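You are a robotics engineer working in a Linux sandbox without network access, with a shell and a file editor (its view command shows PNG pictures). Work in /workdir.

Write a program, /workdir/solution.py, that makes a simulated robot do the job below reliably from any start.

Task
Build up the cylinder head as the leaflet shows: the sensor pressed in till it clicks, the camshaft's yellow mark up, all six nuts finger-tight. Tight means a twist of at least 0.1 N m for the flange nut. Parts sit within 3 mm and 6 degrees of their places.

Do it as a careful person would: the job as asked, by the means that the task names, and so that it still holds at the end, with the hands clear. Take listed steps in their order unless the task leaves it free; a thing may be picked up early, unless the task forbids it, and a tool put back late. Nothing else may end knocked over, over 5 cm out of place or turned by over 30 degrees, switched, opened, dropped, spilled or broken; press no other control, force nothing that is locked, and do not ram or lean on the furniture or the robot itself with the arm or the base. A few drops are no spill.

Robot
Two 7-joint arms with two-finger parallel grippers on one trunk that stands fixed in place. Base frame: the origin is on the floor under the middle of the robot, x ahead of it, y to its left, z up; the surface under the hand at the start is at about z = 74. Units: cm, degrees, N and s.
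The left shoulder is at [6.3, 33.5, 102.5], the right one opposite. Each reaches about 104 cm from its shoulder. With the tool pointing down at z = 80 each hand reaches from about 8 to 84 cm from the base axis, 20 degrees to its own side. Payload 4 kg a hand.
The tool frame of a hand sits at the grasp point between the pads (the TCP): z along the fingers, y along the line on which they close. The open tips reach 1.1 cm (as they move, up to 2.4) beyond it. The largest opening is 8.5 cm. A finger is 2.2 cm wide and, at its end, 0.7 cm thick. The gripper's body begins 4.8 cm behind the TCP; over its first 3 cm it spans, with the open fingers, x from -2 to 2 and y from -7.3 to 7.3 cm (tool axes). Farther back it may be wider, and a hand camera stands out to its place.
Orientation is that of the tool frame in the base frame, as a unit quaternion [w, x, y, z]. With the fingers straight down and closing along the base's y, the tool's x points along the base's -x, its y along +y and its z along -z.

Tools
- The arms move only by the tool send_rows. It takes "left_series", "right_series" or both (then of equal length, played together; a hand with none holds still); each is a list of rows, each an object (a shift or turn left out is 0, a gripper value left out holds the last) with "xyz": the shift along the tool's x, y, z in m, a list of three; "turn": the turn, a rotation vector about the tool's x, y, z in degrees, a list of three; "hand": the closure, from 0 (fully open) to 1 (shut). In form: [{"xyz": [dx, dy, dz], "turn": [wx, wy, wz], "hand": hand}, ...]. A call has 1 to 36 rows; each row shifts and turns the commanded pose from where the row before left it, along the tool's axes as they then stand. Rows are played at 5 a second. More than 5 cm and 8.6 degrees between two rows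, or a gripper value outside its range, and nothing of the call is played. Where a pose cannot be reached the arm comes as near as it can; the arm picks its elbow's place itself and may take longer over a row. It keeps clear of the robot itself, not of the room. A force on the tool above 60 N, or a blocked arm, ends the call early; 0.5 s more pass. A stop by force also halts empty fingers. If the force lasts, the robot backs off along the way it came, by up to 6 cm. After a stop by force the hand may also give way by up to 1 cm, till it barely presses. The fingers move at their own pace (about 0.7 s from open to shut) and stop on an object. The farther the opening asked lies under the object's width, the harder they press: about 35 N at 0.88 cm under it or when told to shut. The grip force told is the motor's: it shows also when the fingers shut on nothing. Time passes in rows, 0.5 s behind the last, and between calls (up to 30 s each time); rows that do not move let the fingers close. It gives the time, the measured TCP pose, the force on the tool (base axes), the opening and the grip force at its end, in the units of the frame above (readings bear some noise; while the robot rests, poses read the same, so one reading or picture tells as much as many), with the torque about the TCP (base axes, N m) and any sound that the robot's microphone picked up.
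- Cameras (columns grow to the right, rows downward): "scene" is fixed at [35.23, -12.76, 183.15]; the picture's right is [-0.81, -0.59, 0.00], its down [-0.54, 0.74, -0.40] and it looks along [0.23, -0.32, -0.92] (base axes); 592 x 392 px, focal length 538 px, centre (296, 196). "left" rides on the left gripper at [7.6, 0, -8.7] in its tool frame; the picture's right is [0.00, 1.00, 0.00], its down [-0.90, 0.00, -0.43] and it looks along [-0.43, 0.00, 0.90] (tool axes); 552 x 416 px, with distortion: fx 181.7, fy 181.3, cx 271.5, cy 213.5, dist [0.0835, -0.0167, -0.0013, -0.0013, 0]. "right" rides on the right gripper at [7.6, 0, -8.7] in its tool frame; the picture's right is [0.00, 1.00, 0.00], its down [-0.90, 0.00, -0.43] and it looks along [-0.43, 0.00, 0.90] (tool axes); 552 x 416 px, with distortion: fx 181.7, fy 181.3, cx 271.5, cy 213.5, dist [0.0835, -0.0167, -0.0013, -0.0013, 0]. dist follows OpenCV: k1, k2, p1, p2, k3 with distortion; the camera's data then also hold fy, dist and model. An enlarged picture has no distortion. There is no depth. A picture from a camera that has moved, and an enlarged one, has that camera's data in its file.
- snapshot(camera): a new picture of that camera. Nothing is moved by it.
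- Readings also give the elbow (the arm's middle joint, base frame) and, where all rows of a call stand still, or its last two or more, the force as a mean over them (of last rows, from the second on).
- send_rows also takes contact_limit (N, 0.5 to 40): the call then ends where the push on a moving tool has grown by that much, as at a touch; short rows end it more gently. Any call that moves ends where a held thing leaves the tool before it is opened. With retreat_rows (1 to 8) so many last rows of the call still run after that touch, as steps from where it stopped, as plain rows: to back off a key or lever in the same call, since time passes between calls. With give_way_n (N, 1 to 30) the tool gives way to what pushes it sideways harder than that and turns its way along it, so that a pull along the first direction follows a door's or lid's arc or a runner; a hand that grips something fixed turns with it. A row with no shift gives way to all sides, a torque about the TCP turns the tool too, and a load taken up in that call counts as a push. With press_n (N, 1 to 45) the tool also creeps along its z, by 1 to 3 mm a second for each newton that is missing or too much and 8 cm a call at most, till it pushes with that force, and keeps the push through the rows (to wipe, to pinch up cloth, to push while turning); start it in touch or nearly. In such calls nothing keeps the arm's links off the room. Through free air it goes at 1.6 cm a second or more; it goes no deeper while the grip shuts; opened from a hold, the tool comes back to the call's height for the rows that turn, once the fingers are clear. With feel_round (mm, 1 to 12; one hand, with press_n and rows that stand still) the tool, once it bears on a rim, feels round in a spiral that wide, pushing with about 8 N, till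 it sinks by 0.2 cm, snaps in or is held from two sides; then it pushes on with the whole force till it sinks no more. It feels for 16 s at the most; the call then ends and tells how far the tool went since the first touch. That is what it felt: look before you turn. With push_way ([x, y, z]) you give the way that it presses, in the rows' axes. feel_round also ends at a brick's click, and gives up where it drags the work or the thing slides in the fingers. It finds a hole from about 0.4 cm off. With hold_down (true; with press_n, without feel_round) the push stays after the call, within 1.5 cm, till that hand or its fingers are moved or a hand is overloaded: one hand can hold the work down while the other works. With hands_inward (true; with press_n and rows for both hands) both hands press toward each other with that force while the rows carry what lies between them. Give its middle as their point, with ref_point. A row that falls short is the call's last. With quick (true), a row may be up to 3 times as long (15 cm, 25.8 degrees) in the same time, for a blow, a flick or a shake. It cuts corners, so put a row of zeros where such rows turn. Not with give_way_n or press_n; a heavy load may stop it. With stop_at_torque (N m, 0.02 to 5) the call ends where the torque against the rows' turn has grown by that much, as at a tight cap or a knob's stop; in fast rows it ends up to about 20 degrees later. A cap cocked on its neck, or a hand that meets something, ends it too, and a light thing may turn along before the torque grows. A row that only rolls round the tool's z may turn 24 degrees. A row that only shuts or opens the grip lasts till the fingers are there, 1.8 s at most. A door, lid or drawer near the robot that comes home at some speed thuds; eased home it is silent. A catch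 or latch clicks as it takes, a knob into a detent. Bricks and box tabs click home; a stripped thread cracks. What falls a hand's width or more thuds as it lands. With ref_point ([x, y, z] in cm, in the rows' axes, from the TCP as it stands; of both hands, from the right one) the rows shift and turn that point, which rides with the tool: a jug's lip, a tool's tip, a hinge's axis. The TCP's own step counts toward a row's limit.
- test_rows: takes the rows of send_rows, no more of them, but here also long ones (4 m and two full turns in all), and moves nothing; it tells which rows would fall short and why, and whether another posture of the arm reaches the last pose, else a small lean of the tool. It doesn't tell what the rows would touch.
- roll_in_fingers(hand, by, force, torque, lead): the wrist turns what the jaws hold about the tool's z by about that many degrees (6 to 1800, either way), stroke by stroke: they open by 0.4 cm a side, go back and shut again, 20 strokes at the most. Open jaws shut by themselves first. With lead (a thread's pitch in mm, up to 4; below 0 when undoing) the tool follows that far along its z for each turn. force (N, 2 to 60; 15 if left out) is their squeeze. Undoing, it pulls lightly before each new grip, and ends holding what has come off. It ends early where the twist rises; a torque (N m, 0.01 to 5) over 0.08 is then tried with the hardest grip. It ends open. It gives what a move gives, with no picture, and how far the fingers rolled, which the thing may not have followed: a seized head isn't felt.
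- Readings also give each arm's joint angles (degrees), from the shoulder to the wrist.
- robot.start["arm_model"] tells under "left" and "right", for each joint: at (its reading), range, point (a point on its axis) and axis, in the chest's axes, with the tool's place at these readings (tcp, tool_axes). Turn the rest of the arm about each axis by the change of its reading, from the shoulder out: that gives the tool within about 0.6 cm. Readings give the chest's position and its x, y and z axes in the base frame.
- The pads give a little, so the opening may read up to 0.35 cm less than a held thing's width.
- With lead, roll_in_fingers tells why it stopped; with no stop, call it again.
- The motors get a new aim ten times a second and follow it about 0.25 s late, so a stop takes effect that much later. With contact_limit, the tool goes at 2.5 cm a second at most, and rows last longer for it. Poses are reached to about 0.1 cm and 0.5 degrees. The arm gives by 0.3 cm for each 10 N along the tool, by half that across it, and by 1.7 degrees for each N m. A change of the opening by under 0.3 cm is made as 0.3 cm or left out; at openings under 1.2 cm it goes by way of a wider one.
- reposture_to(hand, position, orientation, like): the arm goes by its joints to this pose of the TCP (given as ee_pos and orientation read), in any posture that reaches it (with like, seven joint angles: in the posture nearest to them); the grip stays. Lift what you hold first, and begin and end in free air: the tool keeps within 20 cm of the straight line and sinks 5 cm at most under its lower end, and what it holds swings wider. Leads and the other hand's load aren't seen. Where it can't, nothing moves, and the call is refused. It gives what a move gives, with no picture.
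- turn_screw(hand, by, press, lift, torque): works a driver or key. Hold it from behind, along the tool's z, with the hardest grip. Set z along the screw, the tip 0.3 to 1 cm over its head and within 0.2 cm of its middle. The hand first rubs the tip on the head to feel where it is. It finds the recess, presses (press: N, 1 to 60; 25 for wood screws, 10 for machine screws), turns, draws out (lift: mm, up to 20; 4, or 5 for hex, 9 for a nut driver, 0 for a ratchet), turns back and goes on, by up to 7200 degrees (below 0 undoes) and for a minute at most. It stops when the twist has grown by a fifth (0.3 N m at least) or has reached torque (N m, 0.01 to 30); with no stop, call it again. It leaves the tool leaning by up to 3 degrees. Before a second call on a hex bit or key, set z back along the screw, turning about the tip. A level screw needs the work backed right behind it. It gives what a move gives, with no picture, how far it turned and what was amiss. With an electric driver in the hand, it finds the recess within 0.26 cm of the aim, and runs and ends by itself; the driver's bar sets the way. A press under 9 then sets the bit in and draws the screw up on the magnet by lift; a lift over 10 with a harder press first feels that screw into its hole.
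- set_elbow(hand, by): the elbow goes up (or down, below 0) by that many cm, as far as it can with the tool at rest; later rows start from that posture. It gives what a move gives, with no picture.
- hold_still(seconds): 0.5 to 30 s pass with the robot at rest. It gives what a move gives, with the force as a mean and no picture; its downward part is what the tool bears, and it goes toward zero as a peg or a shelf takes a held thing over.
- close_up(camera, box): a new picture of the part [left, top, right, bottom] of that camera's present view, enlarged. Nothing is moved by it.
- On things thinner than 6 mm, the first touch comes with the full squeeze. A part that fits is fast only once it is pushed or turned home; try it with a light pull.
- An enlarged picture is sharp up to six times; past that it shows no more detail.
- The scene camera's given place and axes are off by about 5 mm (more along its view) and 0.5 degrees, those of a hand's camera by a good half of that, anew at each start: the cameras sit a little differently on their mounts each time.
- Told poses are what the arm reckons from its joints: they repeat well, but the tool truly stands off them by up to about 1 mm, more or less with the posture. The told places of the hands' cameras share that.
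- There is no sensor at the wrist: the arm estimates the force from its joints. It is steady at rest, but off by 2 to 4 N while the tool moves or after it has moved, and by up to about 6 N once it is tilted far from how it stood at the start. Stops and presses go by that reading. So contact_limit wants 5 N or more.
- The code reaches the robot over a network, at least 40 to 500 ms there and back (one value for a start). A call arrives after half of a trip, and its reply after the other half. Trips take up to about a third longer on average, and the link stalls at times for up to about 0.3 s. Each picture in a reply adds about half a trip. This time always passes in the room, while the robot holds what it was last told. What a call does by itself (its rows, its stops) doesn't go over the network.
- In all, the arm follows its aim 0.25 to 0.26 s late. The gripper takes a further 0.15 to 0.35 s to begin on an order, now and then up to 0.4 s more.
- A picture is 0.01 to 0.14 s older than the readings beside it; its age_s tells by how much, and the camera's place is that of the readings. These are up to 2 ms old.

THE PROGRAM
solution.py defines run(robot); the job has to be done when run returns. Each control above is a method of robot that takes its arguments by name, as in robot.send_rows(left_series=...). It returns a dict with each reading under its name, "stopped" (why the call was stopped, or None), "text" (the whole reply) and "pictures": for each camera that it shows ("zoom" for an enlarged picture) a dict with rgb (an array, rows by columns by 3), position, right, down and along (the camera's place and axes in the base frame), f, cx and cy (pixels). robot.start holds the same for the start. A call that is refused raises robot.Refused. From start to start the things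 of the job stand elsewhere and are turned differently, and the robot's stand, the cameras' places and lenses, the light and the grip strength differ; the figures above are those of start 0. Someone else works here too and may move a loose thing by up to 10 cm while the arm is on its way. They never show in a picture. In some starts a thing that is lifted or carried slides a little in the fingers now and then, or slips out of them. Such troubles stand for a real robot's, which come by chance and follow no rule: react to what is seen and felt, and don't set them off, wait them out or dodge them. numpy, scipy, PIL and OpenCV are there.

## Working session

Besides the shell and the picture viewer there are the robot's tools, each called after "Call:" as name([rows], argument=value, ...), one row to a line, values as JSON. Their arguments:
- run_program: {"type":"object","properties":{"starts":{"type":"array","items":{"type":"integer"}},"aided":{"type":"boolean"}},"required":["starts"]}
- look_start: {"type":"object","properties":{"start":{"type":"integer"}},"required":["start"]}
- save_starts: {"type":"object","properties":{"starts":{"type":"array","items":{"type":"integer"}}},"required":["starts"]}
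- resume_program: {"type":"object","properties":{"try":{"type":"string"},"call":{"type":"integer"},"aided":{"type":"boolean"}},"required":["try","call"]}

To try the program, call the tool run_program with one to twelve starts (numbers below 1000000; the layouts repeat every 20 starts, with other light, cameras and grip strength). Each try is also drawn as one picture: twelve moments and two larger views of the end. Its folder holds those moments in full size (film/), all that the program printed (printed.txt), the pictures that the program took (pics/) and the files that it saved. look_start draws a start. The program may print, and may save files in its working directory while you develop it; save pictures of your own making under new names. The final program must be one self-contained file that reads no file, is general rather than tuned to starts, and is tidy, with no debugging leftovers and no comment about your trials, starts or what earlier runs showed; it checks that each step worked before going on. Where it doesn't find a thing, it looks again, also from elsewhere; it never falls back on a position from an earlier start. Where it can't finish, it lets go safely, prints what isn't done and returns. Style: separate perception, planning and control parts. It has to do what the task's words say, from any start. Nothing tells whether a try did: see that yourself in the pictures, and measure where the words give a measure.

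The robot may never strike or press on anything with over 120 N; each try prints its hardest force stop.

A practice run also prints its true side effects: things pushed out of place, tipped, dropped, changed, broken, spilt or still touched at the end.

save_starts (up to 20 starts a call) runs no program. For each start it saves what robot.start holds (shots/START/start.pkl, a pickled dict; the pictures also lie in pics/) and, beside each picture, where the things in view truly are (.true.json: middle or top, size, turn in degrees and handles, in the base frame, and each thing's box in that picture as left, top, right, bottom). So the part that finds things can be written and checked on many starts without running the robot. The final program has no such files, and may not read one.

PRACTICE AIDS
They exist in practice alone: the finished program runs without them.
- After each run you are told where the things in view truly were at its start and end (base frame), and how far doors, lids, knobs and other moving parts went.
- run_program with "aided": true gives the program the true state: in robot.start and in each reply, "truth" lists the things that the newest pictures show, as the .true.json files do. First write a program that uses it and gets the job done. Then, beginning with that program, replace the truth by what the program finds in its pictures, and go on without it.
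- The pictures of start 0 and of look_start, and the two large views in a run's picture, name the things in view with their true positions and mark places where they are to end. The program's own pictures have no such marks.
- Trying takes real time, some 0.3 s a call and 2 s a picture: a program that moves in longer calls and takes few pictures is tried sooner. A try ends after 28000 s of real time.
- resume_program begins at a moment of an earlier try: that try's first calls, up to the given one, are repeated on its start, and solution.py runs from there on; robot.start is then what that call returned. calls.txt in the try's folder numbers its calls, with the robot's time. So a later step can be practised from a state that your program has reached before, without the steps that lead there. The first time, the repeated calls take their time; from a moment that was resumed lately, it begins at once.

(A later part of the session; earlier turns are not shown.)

View /workdir/v/m0.png

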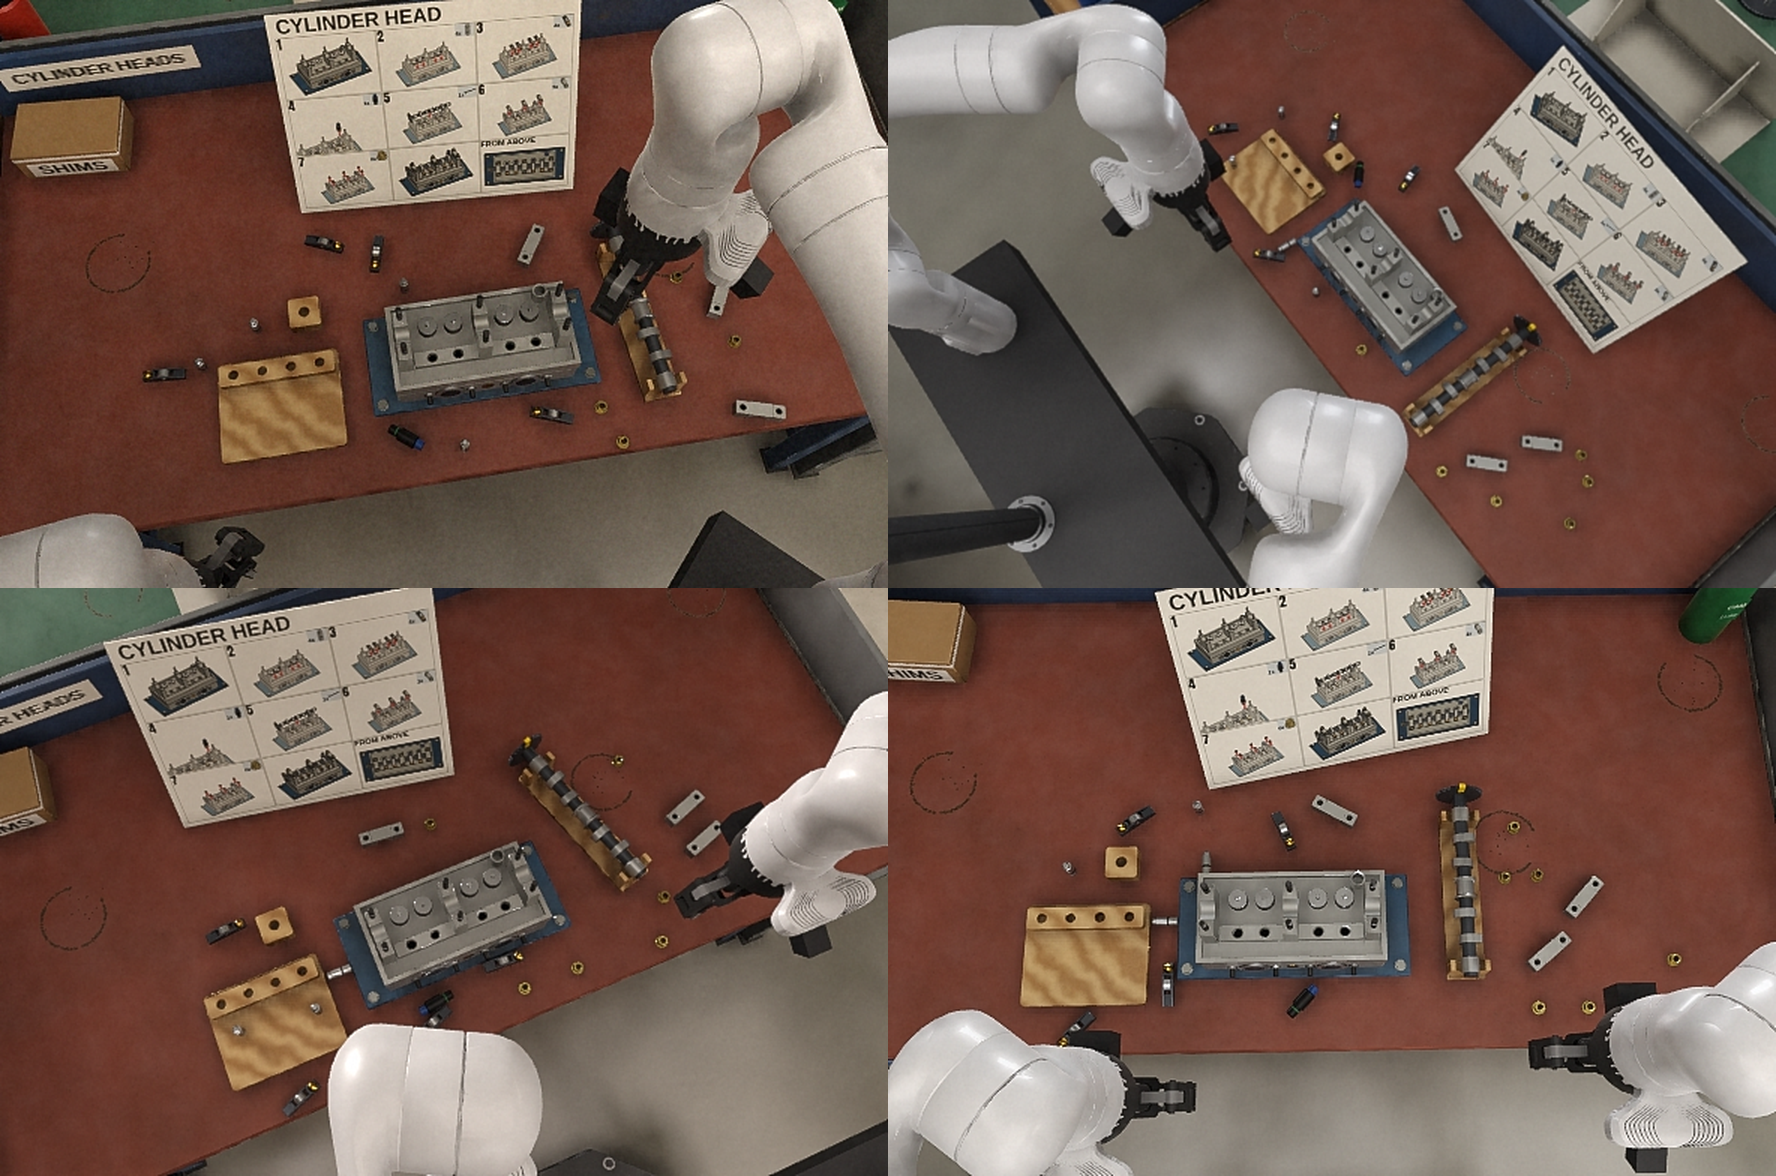

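View /workdir/v/m4.png

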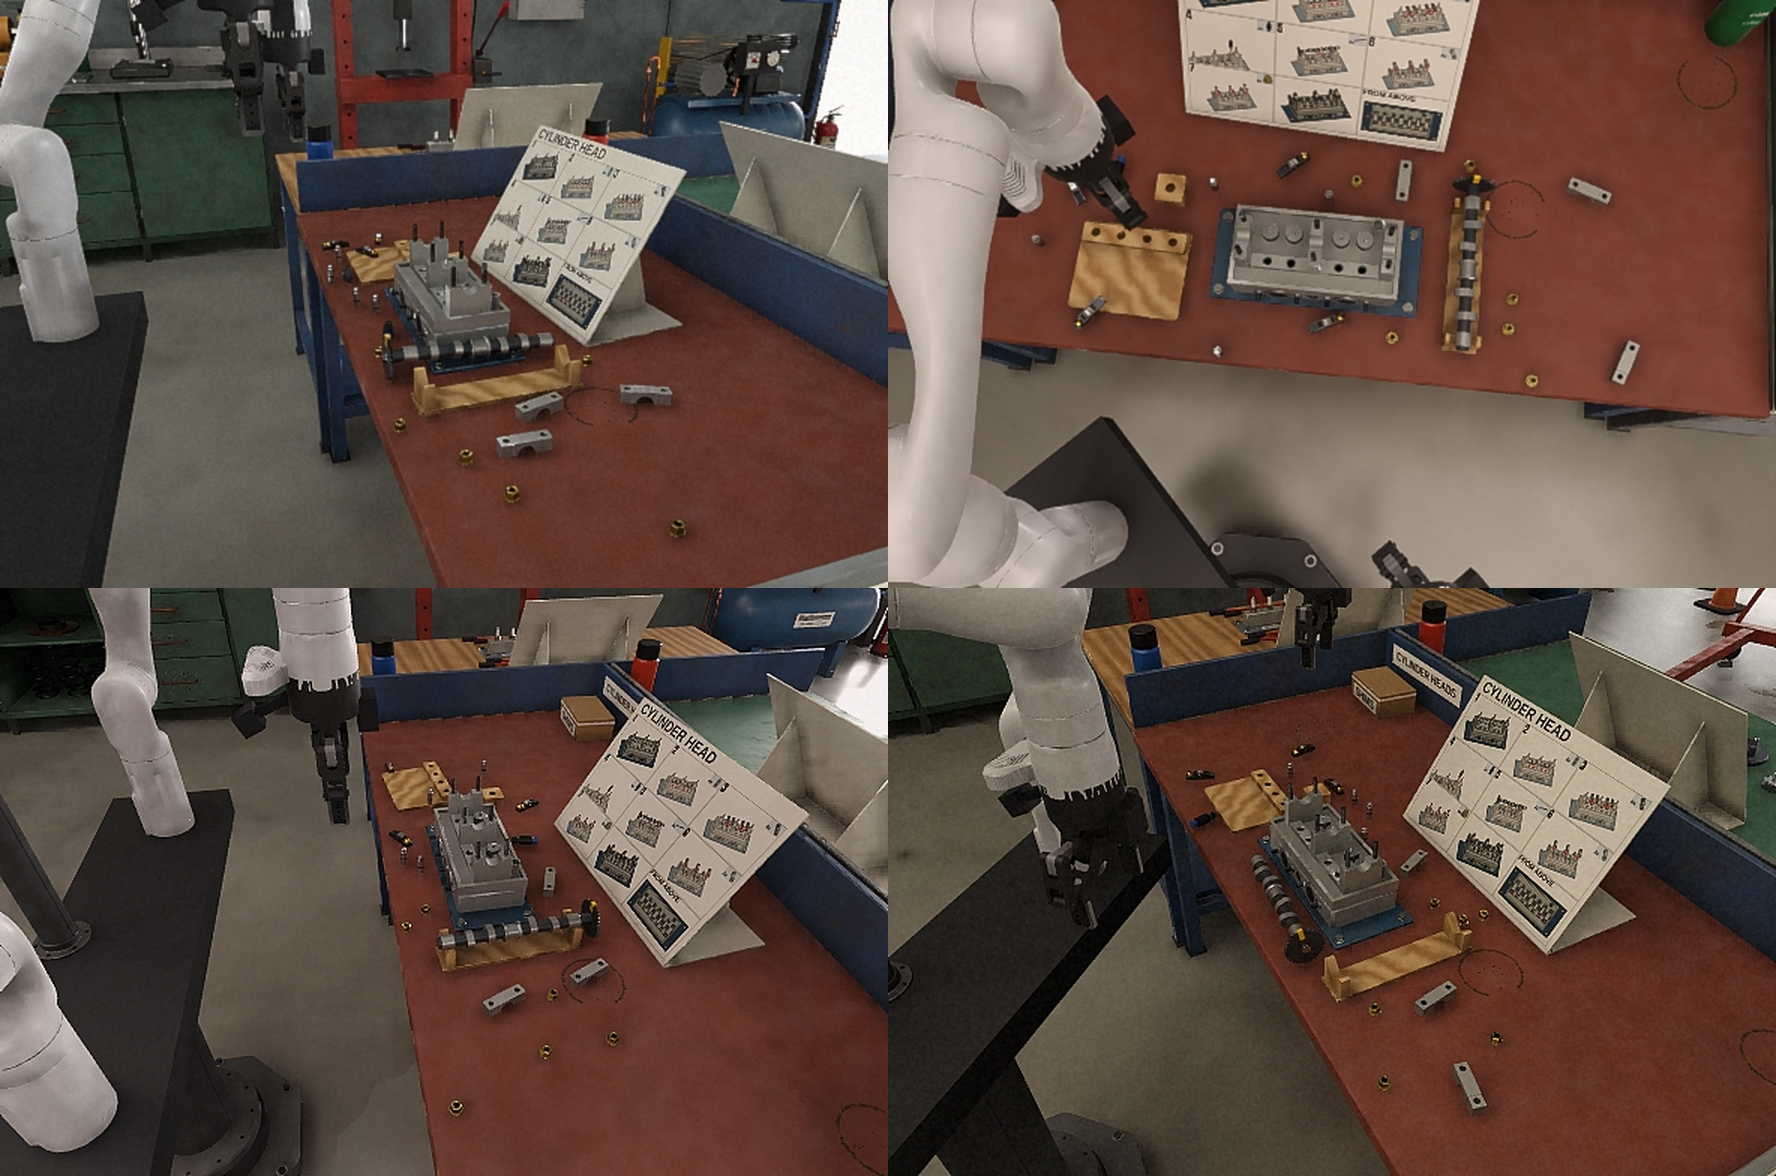

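View /workdir/v/m8.png

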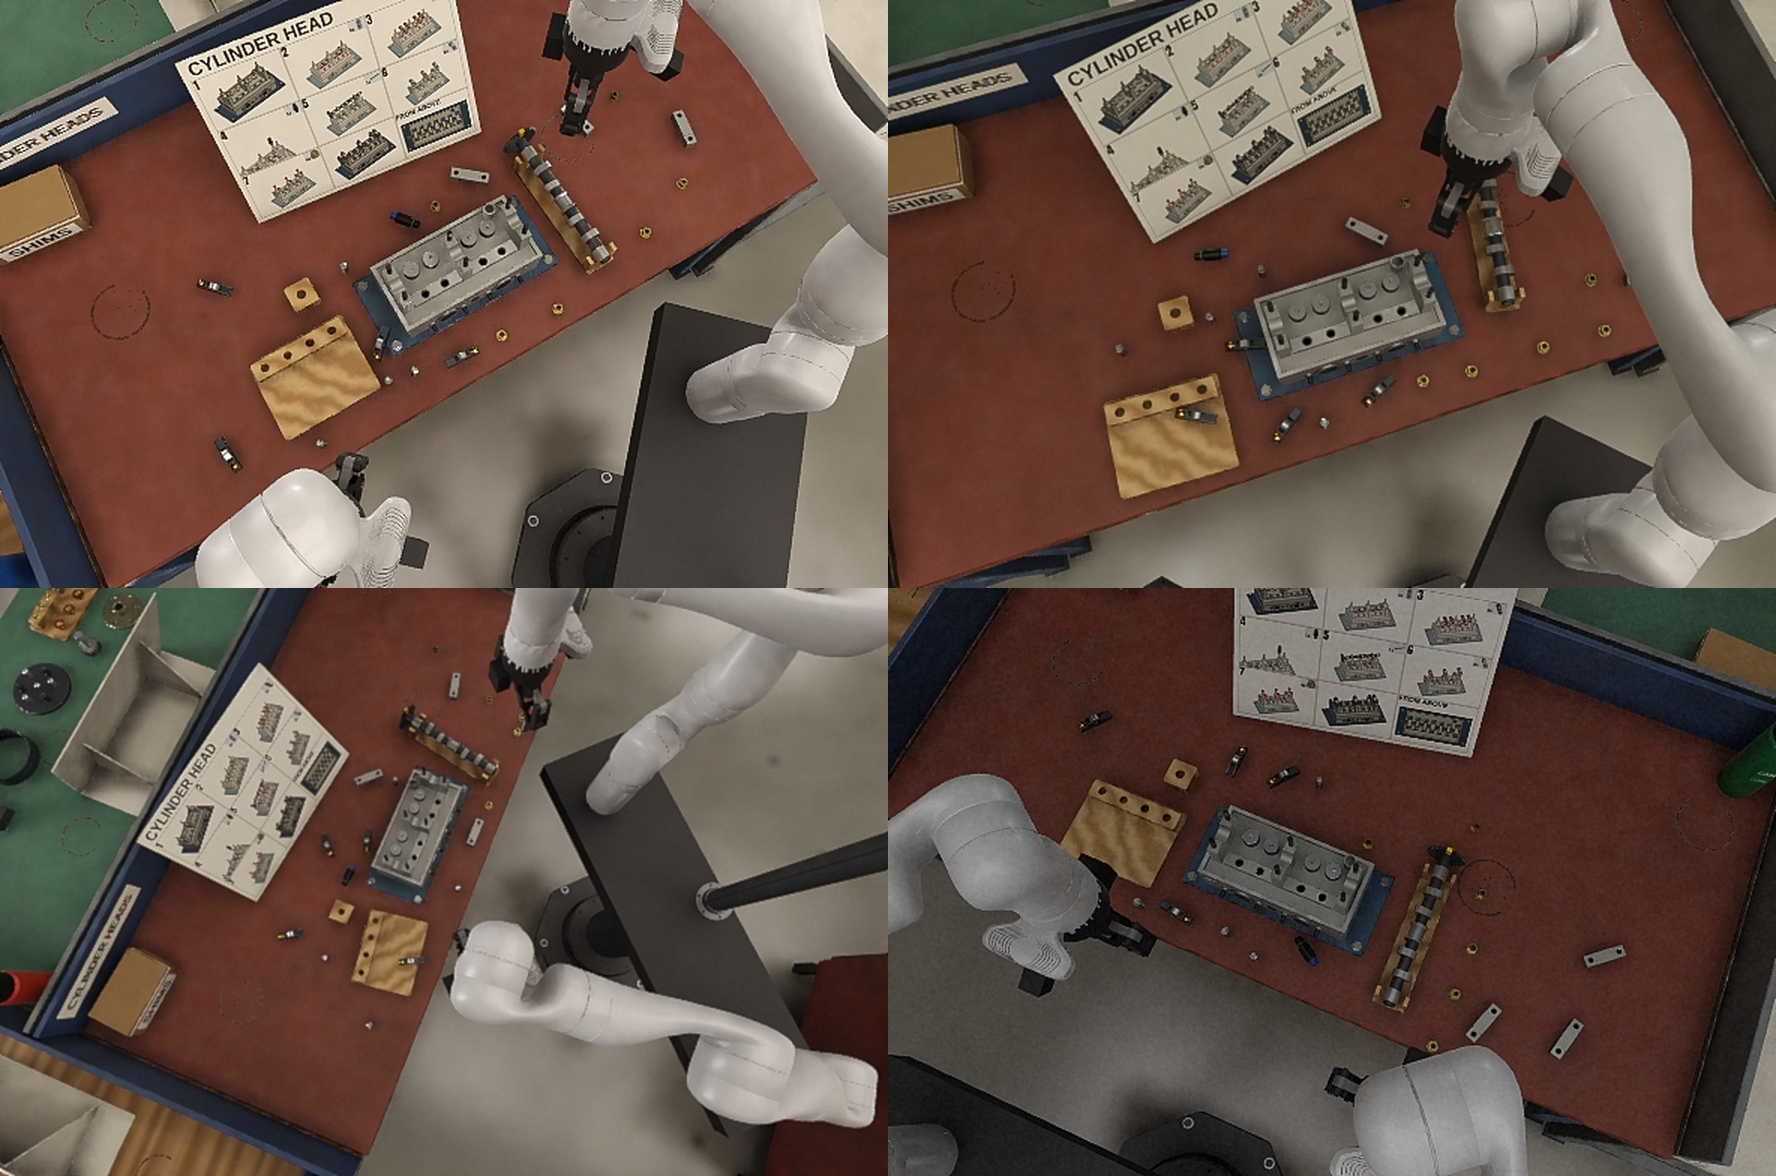

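View /workdir/v/m12.png

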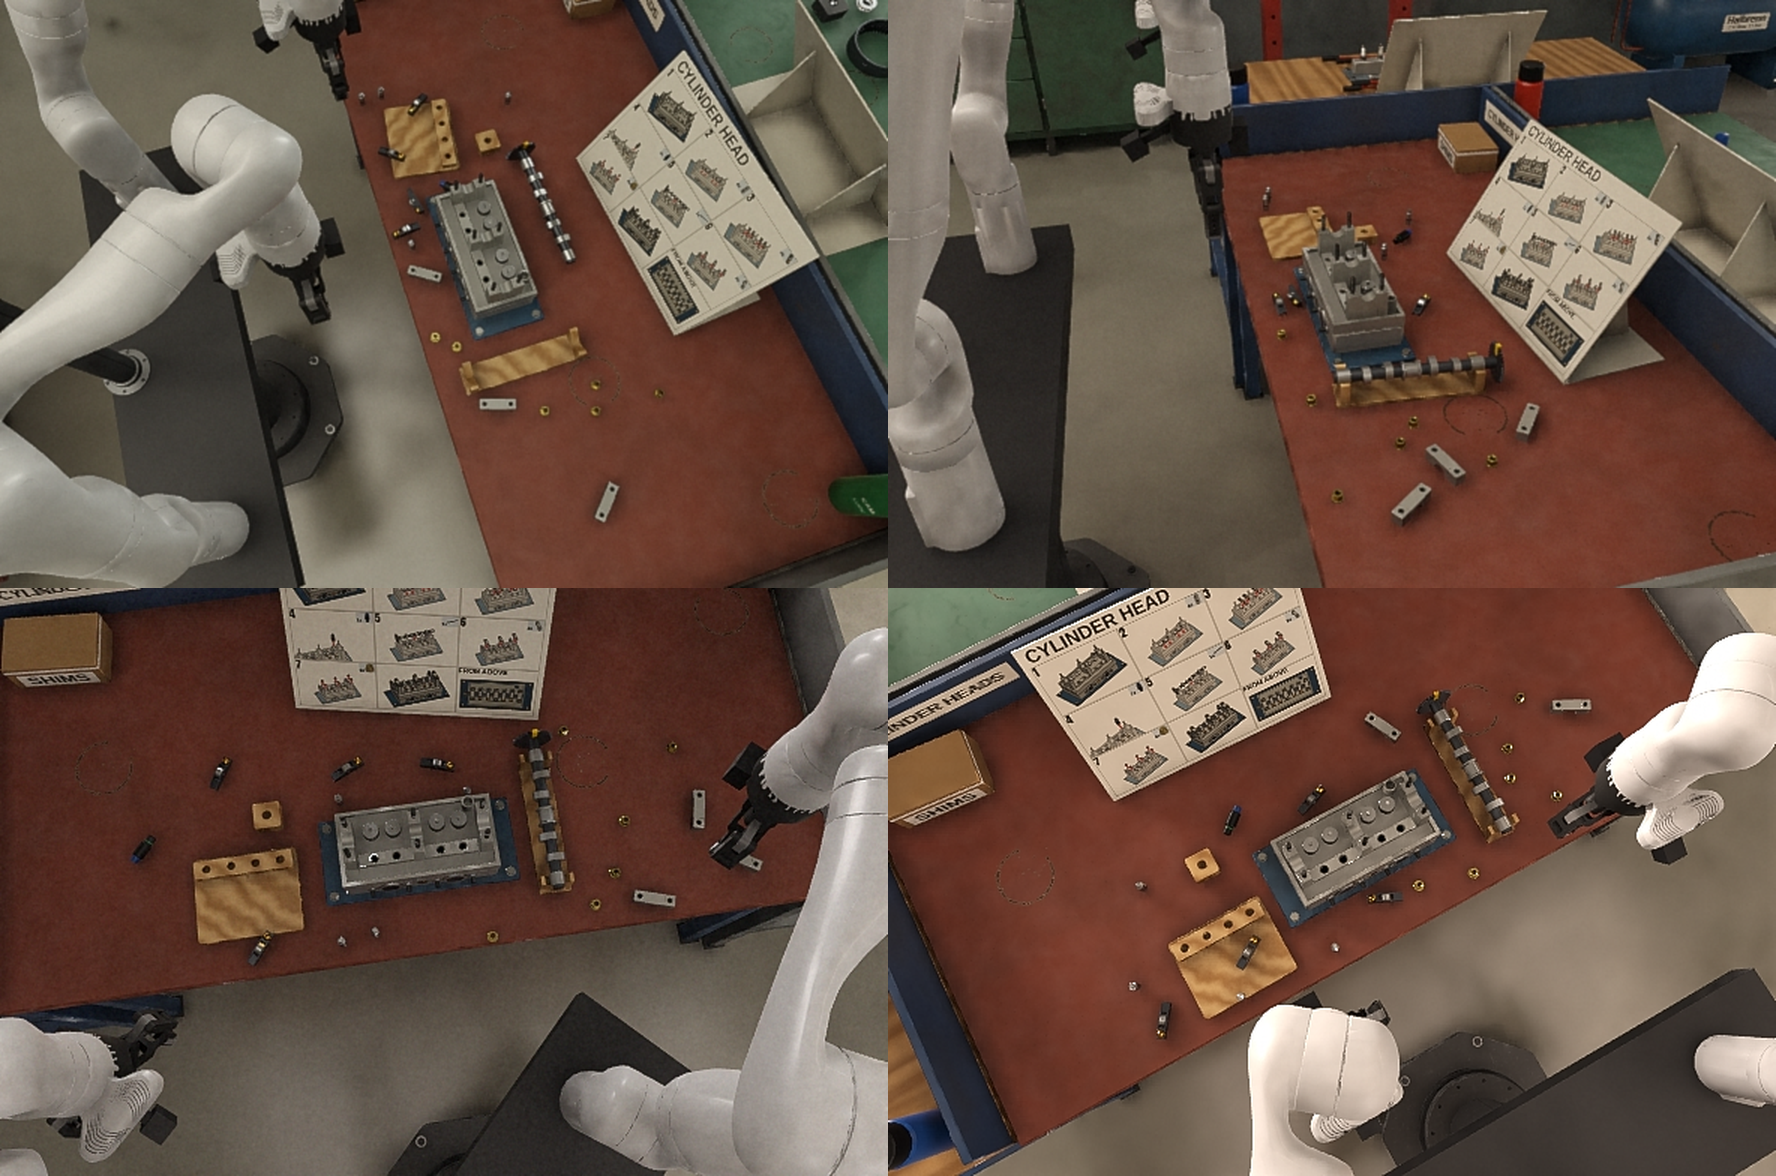

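View /workdir/v/m16.png

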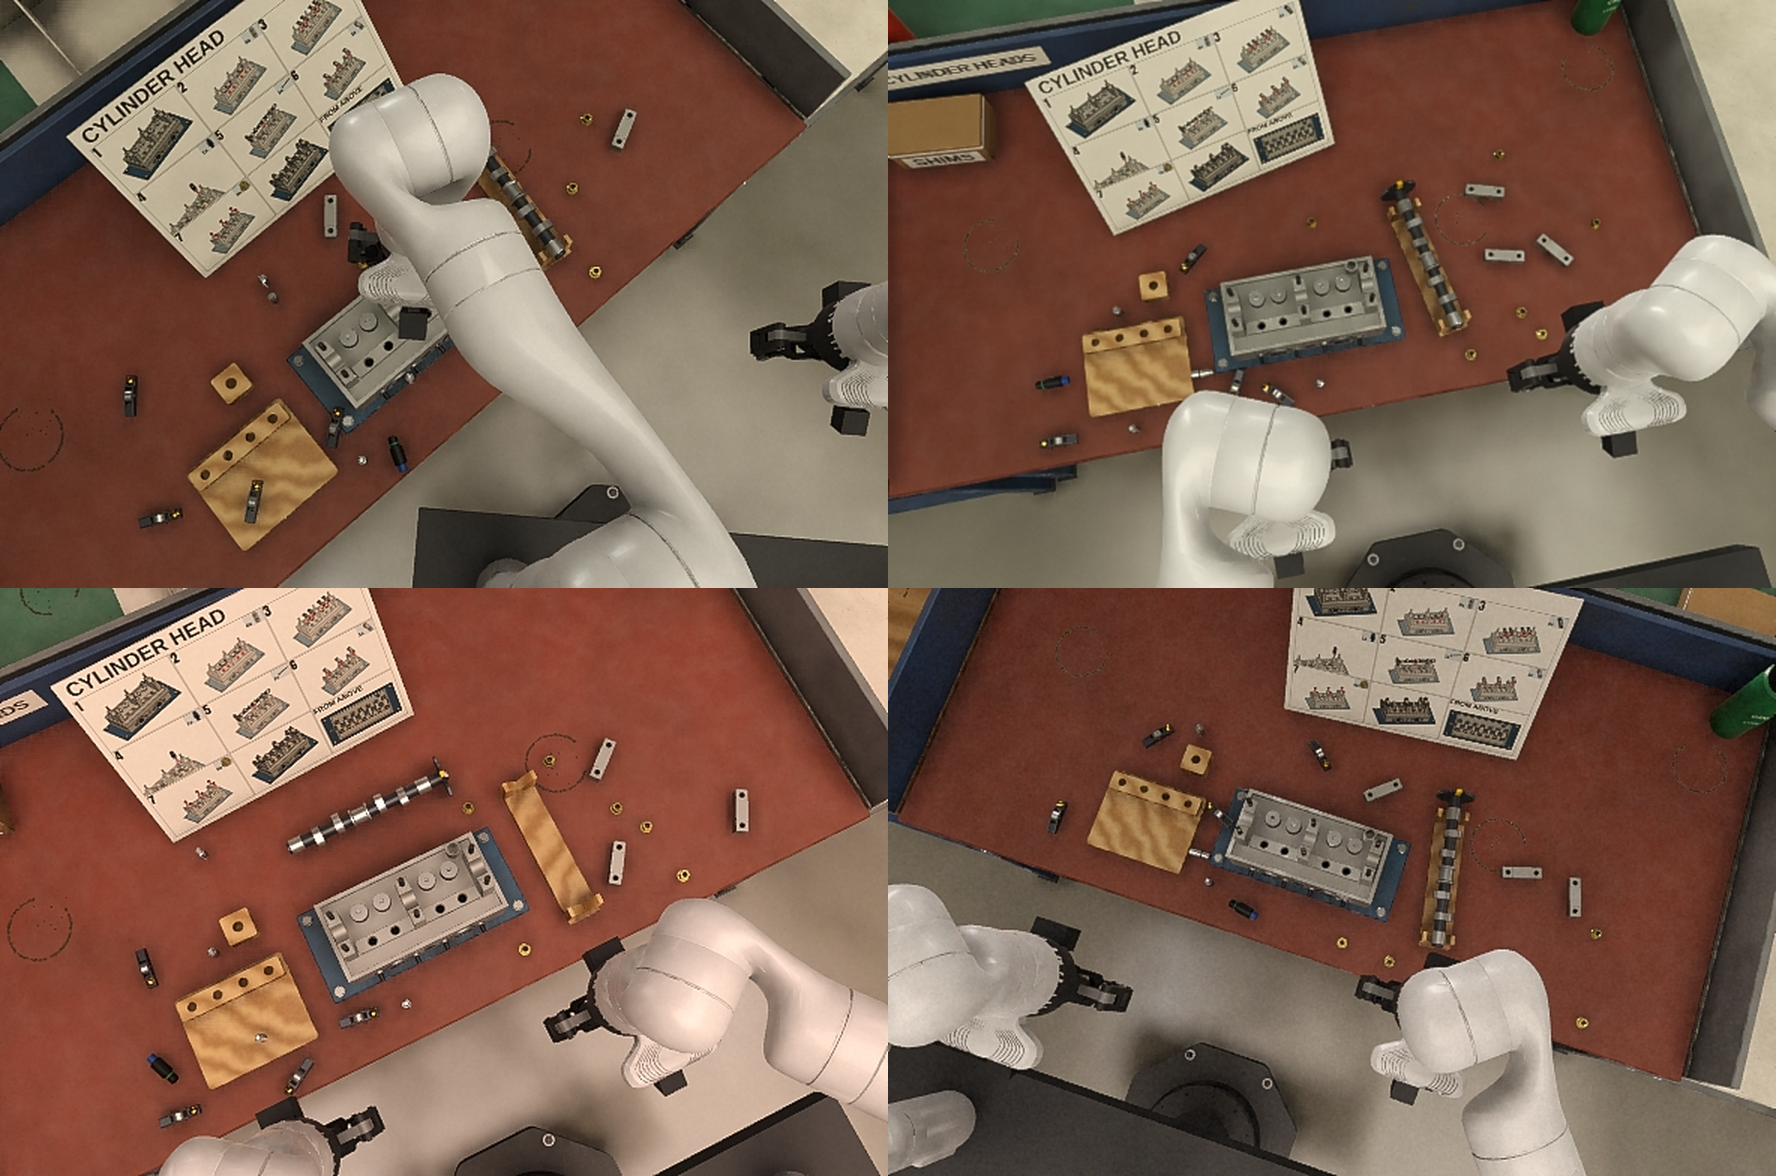

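```bash
cd /workdir; cat > tr.py <<'E'
import json,glob,pickle
def truth(s):
    out={}
    for c in ('scene','left','right'):
        try: d=json.load(open(f'shots/{s}/pics/000_{c}.true.json'))
        except Exception as e: continue
        for t in d['things']:
            out[(t['name'],tuple(t.get('centre',t.get('top',[0]))))]=t
    return list(out.values())
if __name__=='__main__':
    from collections import Counter
    for s in range(20):
        T=truth(s)
        d=pickle.load(open(f'shots/{s}/start.pkl','rb'))
        print(s,dict(Counter(t['name'] for t in T)))
        print('   L',d['left_ee_pos'],'R',d['right_ee_pos'],'cam',d['pictures']['scene']['position'],d['pictures']['scene']['f'], d['chest position'])
E
python tr.py
```

```text
0 {'lash adjuster': 4, 'roller follower': 4, 'camshaft': 1, 'bearing cap': 3, 'flange nut': 4}
   L [54.33, -1.93, 107.33] R [40.31, -48.64, 113.74] cam [ 35.23 -12.76 183.15] 538.5 [-0.02, 0.0, 102.48]
1 {'lash adjuster': 4, 'roller follower': 4, 'camshaft': 1, 'bearing cap': 3, 'flange nut': 4}
   L [44.53, 11.37, 109.51] R [39.31, -23.92, 111.9] cam [ 38.15 -26.16 188.66] 438.9 [-0.0, 0.01, 102.48]
2 {'lash adjuster': 4, 'roller follower': 4, 'camshaft': 1, 'bearing cap': 3, 'flange nut': 4}
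   L [42.29, 18.09, 112.92] R [50.84, -19.14, 104.44] cam [ 41.47  17.72 183.79] 512.0 [-0.01, 0.02, 102.48]
3 {'lash adjuster': 4, 'roller follower': 4, 'camshaft': 1, 'bearing cap': 3, 'flange nut': 4}
   L [43.06, 16.08, 106.18] R [46.2, -28.56, 106.19] cam [ 42.44  -3.52 185.05] 538.5 [0.01, -0.02, 102.48]
4 {'lash adjuster': 4, 'roller follower': 4, 'camshaft': 1, 'bearing cap': 3, 'flange nut': 4}
   L [45.04, 30.49, 104.9] R [37.15, -6.07, 112.96] cam [ 34.62 -81.77 124.65] 454.5 [0.02, 0.02, 102.48]
5 {'lash adjuster': 4, 'roller follower': 4, 'camshaft': 1, 'bearing cap': 3, 'flange nut': 4}
   L [38.68, 57.19, 112.65] R [37.48, 2.8, 110.63] cam [ 39.62  19.58 191.31] 523.0 [-0.0, 0.01, 102.48]
6 {'lash adjuster': 4, 'roller follower': 4, 'camshaft': 1, 'bearing cap': 3, 'flange nut': 4}
   L [42.88, 16.58, 114.37] R [42.58, -17.47, 107.4] cam [ 44.22 -77.35 142.63] 382.3 [-0.0, 0.01, 102.48]
7 {'lash adjuster': 4, 'roller follower': 4, 'camshaft': 1, 'bearing cap': 3, 'flange nut': 4}
   L [40.58, 63.11, 106.48] R [37.52, 2.56, 102.23] cam [ 76.89 -43.05 149.66] 453.1 [-0.01, 0.01, 102.5]
8 {'lash adjuster': 4, 'roller follower': 4, 'camshaft': 1, 'bearing cap': 3, 'flange nut': 4}
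   L [54.33, -1.57, 106.44] R [40.6, -57.4, 109.98] cam [ 45.08  -7.84 187.49] 466.0 [-0.01, -0.01, 102.47]
9 {'lash adjuster': 4, 'roller follower': 4, 'camshaft': 1, 'bearing cap': 3, 'flange nut': 4}
   L [45.98, -0.97, 115.0] R [39.82, -56.45, 107.58] cam [ 35.99 -17.07 186.82] 513.9 [-0.0, -0.0, 102.48]
10 {'lash adjuster': 4, 'roller follower': 4, 'camshaft': 1, 'bearing cap': 3, 'flange nut': 4}
   L [53.91, -6.98, 106.45] R [29.81, -45.38, 113.54] cam [ 58.21  -8.31 189.76] 336.6 [0.01, 0.01, 102.48]
11 {'lash adjuster': 4, 'roller follower': 4, 'camshaft': 1, 'bearing cap': 3, 'flange nut': 4}
   L [43.97, 13.49, 105.92] R [38.67, -24.93, 111.53] cam [ 35.91 -18.43 192.66] 497.9 [-0.0, -0.01, 102.46]
12 {'lash adjuster': 4, 'roller follower': 4, 'camshaft': 1, 'bearing cap': 3, 'flange nut': 4}
   L [47.53, 26.4, 108.19] R [36.58, -8.88, 113.61] cam [ 44.74 -39.94 188.47] 410.9 [0.01, -0.01, 102.48]
13 {'lash adjuster': 4, 'roller follower': 4, 'camshaft': 1, 'bearing cap': 3, 'flange nut': 4}
   L [43.05, 16.13, 109.07] R [41.6, -19.66, 108.16] cam [  35.58 -112.39  157.15] 538.5 [0.01, 0.01, 102.49]
14 {'lash adjuster': 4, 'roller follower': 4, 'camshaft': 1, 'bearing cap': 3, 'flange nut': 4}
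   L [54.27, -3.29, 107.43] R [16.42, -65.79, 112.79] cam [ 27.64 -24.91 193.56] 493.2 [0.02, -0.01, 102.48]
15 {'lash adjuster': 4, 'roller follower': 4, 'camshaft': 1, 'bearing cap': 3, 'flange nut': 4}
   L [41.28, 20.26, 107.74] R [49.7, -22.04, 106.13] cam [ 44.62  17.33 187.64] 459.6 [-0.01, -0.01, 102.48]
16 {'lash adjuster': 4, 'roller follower': 4, 'camshaft': 1, 'bearing cap': 3, 'flange nut': 4}
   L [41.85, 46.68, 110.96] R [37.44, 3.75, 102.18] cam [ 20.51  42.79 190.91] 531.7 [0.01, 0.01, 102.49]
17 {'lash adjuster': 4, 'roller follower': 4, 'camshaft': 1, 'bearing cap': 3, 'flange nut': 4}
   L [40.33, 22.04, 114.14] R [44.7, -10.9, 111.23] cam [ 37.69  17.25 191.71] 476.4 [0.01, -0.02, 102.48]
18 {'lash adjuster': 4, 'roller follower': 4, 'camshaft': 1, 'bearing cap': 3, 'flange nut': 4}
   L [42.85, 16.69, 107.49] R [42.86, -16.72, 105.85] cam [ 45.33   0.89 191.91] 534.3 [-0.0, -0.0, 102.47]
19 {'lash adjuster': 4, 'roller follower': 4, 'camshaft': 1, 'bearing cap': 3, 'flange nut': 4}
   L [36.85, 7.65, 114.84] R [45.9, -29.11, 110.16] cam [ 43.22 -19.04 191.56] 466.3 [0.01, -0.01, 102.48]
```

```bash
cd /workdir; cat > solution.py <<'E'
import numpy as np
from PIL import Image
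def run(robot):
    r=robot.close_up(camera='scene',box=[180,0,390,140]); print(r['text']); print({k:v for k,v in r['pictures']['zoom'].items() if k!='rgb'}, r['pictures']['zoom']['rgb'].shape)
    xs=[182,252,318,388]; ys=[15,55,95,140]
    for j in range(3):
        for i in range(3):
            cx=(xs[i]+xs[i+1])/2; cy=(ys[j]+ys[j+1])/2
            robot.close_up(camera='scene',box=[int(cx-45),max(0,int(cy-30)),int(cx+45),int(cy+30)])
    robot.close_up(camera='scene',box=[235,170,405,285])
    robot.close_up(camera='scene',box=[240,260,340,326])
    print(dir(robot))
    print(robot.start.get('truth'))
E
python tr.py >/dev/null; python - <<'E'
from tr import truth
for s in (1,2,4,7,12,18):
    print(s)
    for t in truth(s):
        if t['name'] in('camshaft',) or t['tilt']!=0 or t['foot_top_z'][0]!=74.0: print('  ',t)
E
```

```text
1
   {'name': 'lash adjuster', 'centre': [58.6, 31.6, 76.7], 'size': [1.2, 1.2, 3.6], 'yaw': 37.0, 'tilt': 0, 'foot_top_z': [74.9, 78.5], 'box': [470, 228, 489, 238]}
   {'name': 'lash adjuster', 'centre': [57.0, 12.8, 74.6], 'size': [1.2, 1.2, 3.6], 'yaw': -97.0, 'tilt': 90, 'foot_top_z': [73.9, 75.3], 'box': [396, 218, 406, 231]}
   {'name': 'camshaft', 'centre': [67.2, -26.3, 78.1], 'size': [26.5, 6.6, 6.6], 'yaw': 180.0, 'tilt': 0, 'foot_top_z': [74.8, 81.4], 'box': [252, 219, 273, 301]}
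2
   {'name': 'lash adjuster', 'centre': [65.5, 24.3, 74.6], 'size': [1.2, 1.2, 3.6], 'yaw': -2.0, 'tilt': 90, 'foot_top_z': [73.9, 75.3]}
   {'name': 'lash adjuster', 'centre': [62.8, 39.8, 76.7], 'size': [1.2, 1.2, 3.6], 'yaw': 100.0, 'tilt': 0, 'foot_top_z': [74.9, 78.5], 'box': [538, 216, 560, 228]}
   {'name': 'lash adjuster', 'centre': [61.4, 28.9, 76.7], 'size': [1.2, 1.2, 3.6], 'yaw': 121.0, 'tilt': 0, 'foot_top_z': [74.9, 78.5], 'box': [488, 211, 513, 222]}
   {'name': 'camshaft', 'centre': [73.7, -17.4, 78.1], 'size': [26.5, 6.6, 6.6], 'yaw': -164.0, 'tilt': 0, 'foot_top_z': [74.8, 81.4], 'box': [258, 216, 303, 311]}
4
   {'name': 'roller follower', 'centre': [59.5, 50.5, 75.8], 'size': [1.4, 5.9, 1.7], 'yaw': 28.0, 'tilt': 0, 'foot_top_z': [74.9, 76.6], 'box': [453, 232, 481, 246]}
   {'name': 'roller follower', 'centre': [53.5, 41.3, 74.7], 'size': [1.4, 5.9, 1.7], 'yaw': 2.0, 'tilt': 90, 'foot_top_z': [74.0, 75.4], 'box': [425, 216, 453, 224]}
   {'name': 'camshaft', 'centre': [65.0, 2.2, 76.7], 'size': [26.5, 6.6, 6.6], 'yaw': -1.0, 'tilt': 3, 'foot_top_z': [72.8, 80.7], 'box': [288, 213, 313, 288]}
7
   {'name': 'roller follower', 'centre': [40.3, 56.5, 75.7], 'size': [1.4, 5.9, 1.7], 'yaw': -84.0, 'tilt': 0, 'foot_top_z': [74.8, 76.5]}
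   {'name': 'camshaft', 'centre': [43.7, 34.0, 76.2], 'size': [26.5, 6.6, 6.6], 'yaw': 130.0, 'tilt': 12, 'foot_top_z': [71.3, 81.2], 'box': [364, 147, 522, 254]}
12
   {'name': 'roller follower', 'centre': [63.9, 39.1, 75.8], 'size': [1.4, 5.9, 1.7], 'yaw': -51.0, 'tilt': 0, 'foot_top_z': [74.9, 76.6], 'box': [423, 243, 438, 259]}
   {'name': 'roller follower', 'centre': [56.3, 17.2, 74.7], 'size': [1.4, 5.9, 1.7], 'yaw': -172.0, 'tilt': 90, 'foot_top_z': [74.0, 75.4], 'box': [348, 224, 371, 233]}
   {'name': 'roller follower', 'centre': [55.1, 29.0, 75.8], 'size': [1.4, 5.9, 1.7], 'yaw': 51.0, 'tilt': 0, 'foot_top_z': [74.9, 76.6], 'box': [392, 217, 416, 235]}
   {'name': 'camshaft', 'centre': [81.3, 7.8, 76.2], 'size': [26.5, 6.6, 6.6], 'yaw': -86.0, 'tilt': 12, 'foot_top_z': [71.3, 81.2], 'box': [281, 288, 346, 300]}
18
   {'name': 'lash adjuster', 'centre': [58.9, 23.7, 76.7], 'size': [1.2, 1.2, 3.6], 'yaw': 29.0, 'tilt': 0, 'foot_top_z': [74.9, 78.5], 'box': [435, 229, 454, 240]}
   {'name': 'camshaft', 'centre': [82.8, -4.0, 76.2], 'size': [26.5, 6.6, 6.6], 'yaw': 89.0, 'tilt': 12, 'foot_top_z': [71.3, 81.2], 'box': [269, 291, 352, 318]}
```

Call:
run_program(starts=[0], aided=true)

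```text
start 0: the program ran to its end; ended at 5 s after 12 calls; force stops 0; side effects: none; picture: runs/002_start0/film.png
truly, at the start (base frame, cm): lash adjuster middle [69.2, -46.9, 75.8], turned 1.0 degrees; roller follower middle [76.1, -49.1, 74.9], turned -150.0 degrees; lash adjuster middle [82.7, -29.5, 75.8], turned 74.0 degrees; roller follower middle [83.5, -45.7, 74.9], turned -69.0 degrees; lash adjuster middle [84.9, -20.6, 75.8], turned 0.0 degrees; roller follower middle [88.7, -16.6, 74.9], turned 130.0 degrees; lash adjuster middle [48.5, -33.1, 75.8], turned 163.0 degrees; roller follower middle [41.4, -43.7, 74.9], turned 115.0 degrees; camshaft middle [40.1, -63.4, 78.1], turned 139.0 degrees; bearing cap middle [58.0, -63.4, 74.9], turned 12.0 degrees; bearing cap middle [18.8, -60.7, 74.9], turned -61.0 degrees; bearing cap middle [31.4, -72.6, 74.9], turned 14.0 degrees; flange nut middle [37.9, -72.0, 74.6], turned 128.0 degrees; flange nut middle [28.4, -78.0, 74.6], turned -103.0 degrees; flange nut middle [48.3, -83.0, 74.6], turned -147.0 degrees; flange nut middle [31.6, -46.3, 74.6], turned -125.0 degrees
truly, at the end (base frame, cm): lash adjuster middle [69.2, -46.9, 75.8], turned 1.0 degrees; roller follower middle [76.1, -49.1, 74.9], turned -150.0 degrees; lash adjuster middle [82.7, -29.5, 75.8], turned 74.0 degrees; roller follower middle [83.5, -45.7, 74.9], turned -69.0 degrees; lash adjuster middle [84.9, -20.6, 75.8], turned 0.0 degrees; roller follower middle [88.7, -16.6, 74.9], turned 130.0 degrees; lash adjuster middle [48.5, -33.1, 75.8], turned 163.0 degrees; roller follower middle [41.4, -43.7, 74.9], turned 115.0 degrees; camshaft middle [40.1, -63.4, 78.1], turned 139.0 degrees; bearing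 cap middle [58.0, -63.4, 74.9], turned 12.0 degrees; bearing cap middle [18.8, -60.7, 74.9], turned -61.0 degrees; bearing cap middle [31.4, -72.6, 74.9], turned 14.0 degrees; flange nut middle [37.9, -72.0, 74.6], turned 128.0 degrees; flange nut middle [28.4, -78.0, 74.6], turned -103.0 degrees; flange nut middle [48.3, -83.0, 74.6], turned -147.0 degrees; flange nut middle [31.6, -46.3, 74.6], turned -125.0 degrees
'__ge__', '__getattr__', '__getattribute__', '__getstate__', '__gt__', '__hash__', '__init__', '__init_subclass__', '__le__', '__lt__', '__module__', '__ne__', '__new__', '__reduce__', '__reduce_ex__', '__repr__', '__setattr__', '__sizeof__', '__static_attributes__', '__str__', '__subclasshook__', '__weakref__', '_answer', '_n', 'start']
[{'name': 'lash adjuster', 'centre': [69.2, -46.9, 75.8], 'size': [1.2, 1.2, 3.6], 'yaw': 1.0, 'tilt': 0, 'foot_top_z': [74.0, 77.6]}, {'name': 'roller follower', 'centre': [76.1, -49.1, 74.9], 'size': [1.4, 5.9, 1.7], 'yaw': -150.0, 'tilt': 0, 'foot_top_z': [74.0, 75.7]}, {'name': 'lash adjuster', 'centre': [82.7, -29.5, 75.8], 'size': [1.2, 1.2, 3.6], 'yaw': 74.0, 'tilt': 0, 'foot_top_z': [74.0, 77.6]}, {'name': 'roller follower', 'centre': [83.5, -45.7, 74.9], 'size': [1.4, 5.9, 1.7], 'yaw': -69.0, 'tilt': 0, 'foot_top_z': [74.0, 75.7]}, {'name': 'lash adjuster', 'centre': [84.9, -20.6, 75.8], 'size': [1.2, 1.2, 3.6], 'yaw': 0.0, 'tilt': 0, 'foot_top_z': [74.0, 77.6]}, {'name': 'roller follower', 'centre': [88.7, -16.6, 74.9], 'size': [1.4, 5.9, 1.7], 'yaw': 130.0, 'tilt': 0, 'foot_top_z': [74.0, 75.7]}, {'name': 'lash adjuster', 'centre': [48.5, -33.1, 75.8], 'size': [1.2, 1.2, 3.6], 'yaw': 163.0, 'tilt': 0, 'foot_top_z': [74.0, 77.6]}, {'name': 'roller follower', 'centre': [41.4, -43.7, 74.9], 'size': [1.4, 5.9, 1.7],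 'yaw': 115.0, 'tilt': 0, 'foot_top_z': [74.0, 75.7]}, {'name': 'camshaft', 'centre': [40.1, -63.4, 78.1], 'size': [26.5, 6.6, 6.6], 'yaw': 139.0, 'tilt': 0, 'foot_top_z': [74.8, 81.4]}, {'name': 'bearing cap', 'centre': [58.0, -63.4, 74.9], 'size': [1.8, 6.6, 1.8], 'yaw': 12.0, 'tilt': 0, 'foot_top_z': [74.0, 75.8]}, {'name': 'bearing cap', 'centre': [18.8, -60.7, 74.9], 'size': [1.8, 6.6, 1.8], 'yaw': -61.0, 'tilt': 0, 'foot_top_z': [74.0, 75.8]}, {'name': 'bearing cap', 'centre': [31.4, -72.6, 74.9], 'size': [1.8, 6.6, 1.8], 'yaw': 14.0, 'tilt': 0, 'foot_top_z': [74.0, 75.8]}, {'name': 'flange nut', 'centre': [37.9, -72.0, 74.6], 'size': [1.7, 1.7, 1.1], 'yaw': 128.0, 'tilt': 0, 'foot_top_z': [74.0, 75.1]}, {'name': 'flange nut', 'centre': [28.4, -78.0, 74.6], 'size': [1.7, 1.7, 1.1], 'yaw': -103.0, 'tilt': 0, 'foot_top_z': [74.0, 75.1]}, {'name': 'flange nut', 'centre': [48.3, -83.0, 74.6], 'size': [1.7, 1.7, 1.1], 'yaw': -147.0, 'tilt': 0, 'foot_top_z': [74.0, 75.1]}, {'name': 'flange nut', 'centre': [31.6, -46.3, 74.6], 'size': [1.7, 1.7, 1.1], 'yaw': -125.0, 'tilt': 0, 'foot_top_z': [74.0, 75.1]}]
```

Call:
look_start(start=3)

```text
t: 0.0
left_ee_pos: [43.06, 16.08, 106.18]
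left_orientation: [0.0, 0.001, 1.0, 0.0]
left_ft_force: [0.0, 0.0, 0.0]
left_ft_torque: [0.0, 0.0, 0.0]
left_width: 8.53
left_gripper_force: 0.0
left_joint angles: [-4.9, 17.8, -40.0, 86.8, 11.5, 79.6, 144.2]
left_elbow: [18.39, 34.71, 142.7]
right_ee_pos: [46.2, -28.56, 106.19]
right_orientation: [0.001, -0.001, 1.0, 0.0]
right_ft_force: [0.0, 0.0, 0.0]
right_ft_torque: [0.0, 0.0, 0.0]
right_width: 8.53
right_gripper_force: 0.0
right_joint angles: [-41.5, 32.5, -79.8, 86.8, 32.0, 87.2, 141.9]
right_elbow: [21.81, -48.4, 138.31]
chest position: [0.01, -0.02, 102.48]
chest axes: [[1.0, -0.0004, 0.0], [0.0004, 1.0, 0.0], [0.0, 0.0, 1.0]]
pictures: runs/003_start3/pics/000_scene.png, runs/003_start3/pics/000_right.png, runs/003_start3/pics/000_left.png
```

```bash
cd /workdir; ls runs/002_start0 runs/002_start0/pics; head -c 1500 runs/002_start0/printed.txt; cat runs/002_start0/calls.txt
```

```text
runs/002_start0:
calls.txt
film
film.png
pics
printed.txt
solution.py

runs/002_start0/pics:
000_left.json
000_left.png
000_right.json
000_right.png
000_scene.json
000_scene.png
001_zoom.json
001_zoom.png
002_zoom.json
002_zoom.png
003_zoom.json
003_zoom.png
004_zoom.json
004_zoom.png
005_zoom.json
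005_zoom.png
006_zoom.json
006_zoom.png
007_zoom.json
007_zoom.png
008_zoom.json
008_zoom.png
009_zoom.json
009_zoom.png
010_zoom.json
010_zoom.png
011_zoom.json
011_zoom.png
012_zoom.json
012_zoom.png
2.80 times; it has an f, cx and cy of its own
{'position': array([ 35.23, -12.76, 183.15]), 'right': array([-0.8079, -0.5893,  0.    ]), 'down': array([-0.5413,  0.7421, -0.3954]), 'along': array([ 0.233 , -0.3195, -0.9185]), 'f': 1507.8, 'cx': 326.8, 'cy': 548.8, 'age_s': 0.072} (392, 592, 3)
['Refused', '__class__', '__copy__', '__deepcopy__', '__delattr__', '__dict__', '__dir__', '__doc__', '__eq__', '__firstlineno__', '__format__', '__ge__', '__getattr__', '__getattribute__', '__getstate__', '__gt__', '__hash__', '__init__', '__init_subclass__', '__le__', '__lt__', '__module__', '__ne__', '__new__', '__reduce__', '__reduce_ex__', '__repr__', '__setattr__', '__sizeof__', '__static_attributes__', '__str__', '__subclasshook__', '__weakref__', '_answer', '_n', 'start']
[{'name': 'lash adjuster', 'centre': [69.2, -46.9, 75.8], 'size': [1.2, 1.2, 3.6], 'yaw': 1.0, 'tilt': 0, 'foot_top_z': [74.0, 77.6]}, {'name': 'roller follower', 'centre': [76.1, -49.1, 74.9], 'size': [1.4, 5.9, 1.7], 'yaw': -150.0, 'tilt': 0, 'foot_top_z': [74.0, 75.7]}, {'name': 'lash adjuster', 'centre': [82.7, -29.5, 75.8], 'size': [1.2, 1.2, 3.6], 'yaw': 74.0, 'tilt': 0, 'foot_top_z': [74.0, 77.6]}, {'name': 'roller follower', 'centre': [83.5, -45.7, 74.9], 'size': [1.4, 5.9, 1.7], 'yaw': -69.0, 'tilt': 0, 'foot_top_z': [74.0, 75.7]}, {'name': 'lash adjuster', 'centre': [84.9, -20.6, 75.8], 'size': [1.2, 1.2, 3.6], 'yaw': 0.0, 'tilt': 0, 'foot_top_z': [74.0, 77.6]}, {'name': 'roller follower', 'centre': [1 0.2 s close_up
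2 0.6 s close_up
3 1.1 s close_up
4 1.5 s close_up
5 2.0 s close_up
6 2.4 s close_up
7 2.9 s close_up
8 3.4 s close_up
9 3.8 s close_up
10 4.2 s close_up
11 4.7 s close_up
12 5.1 s close_up
```

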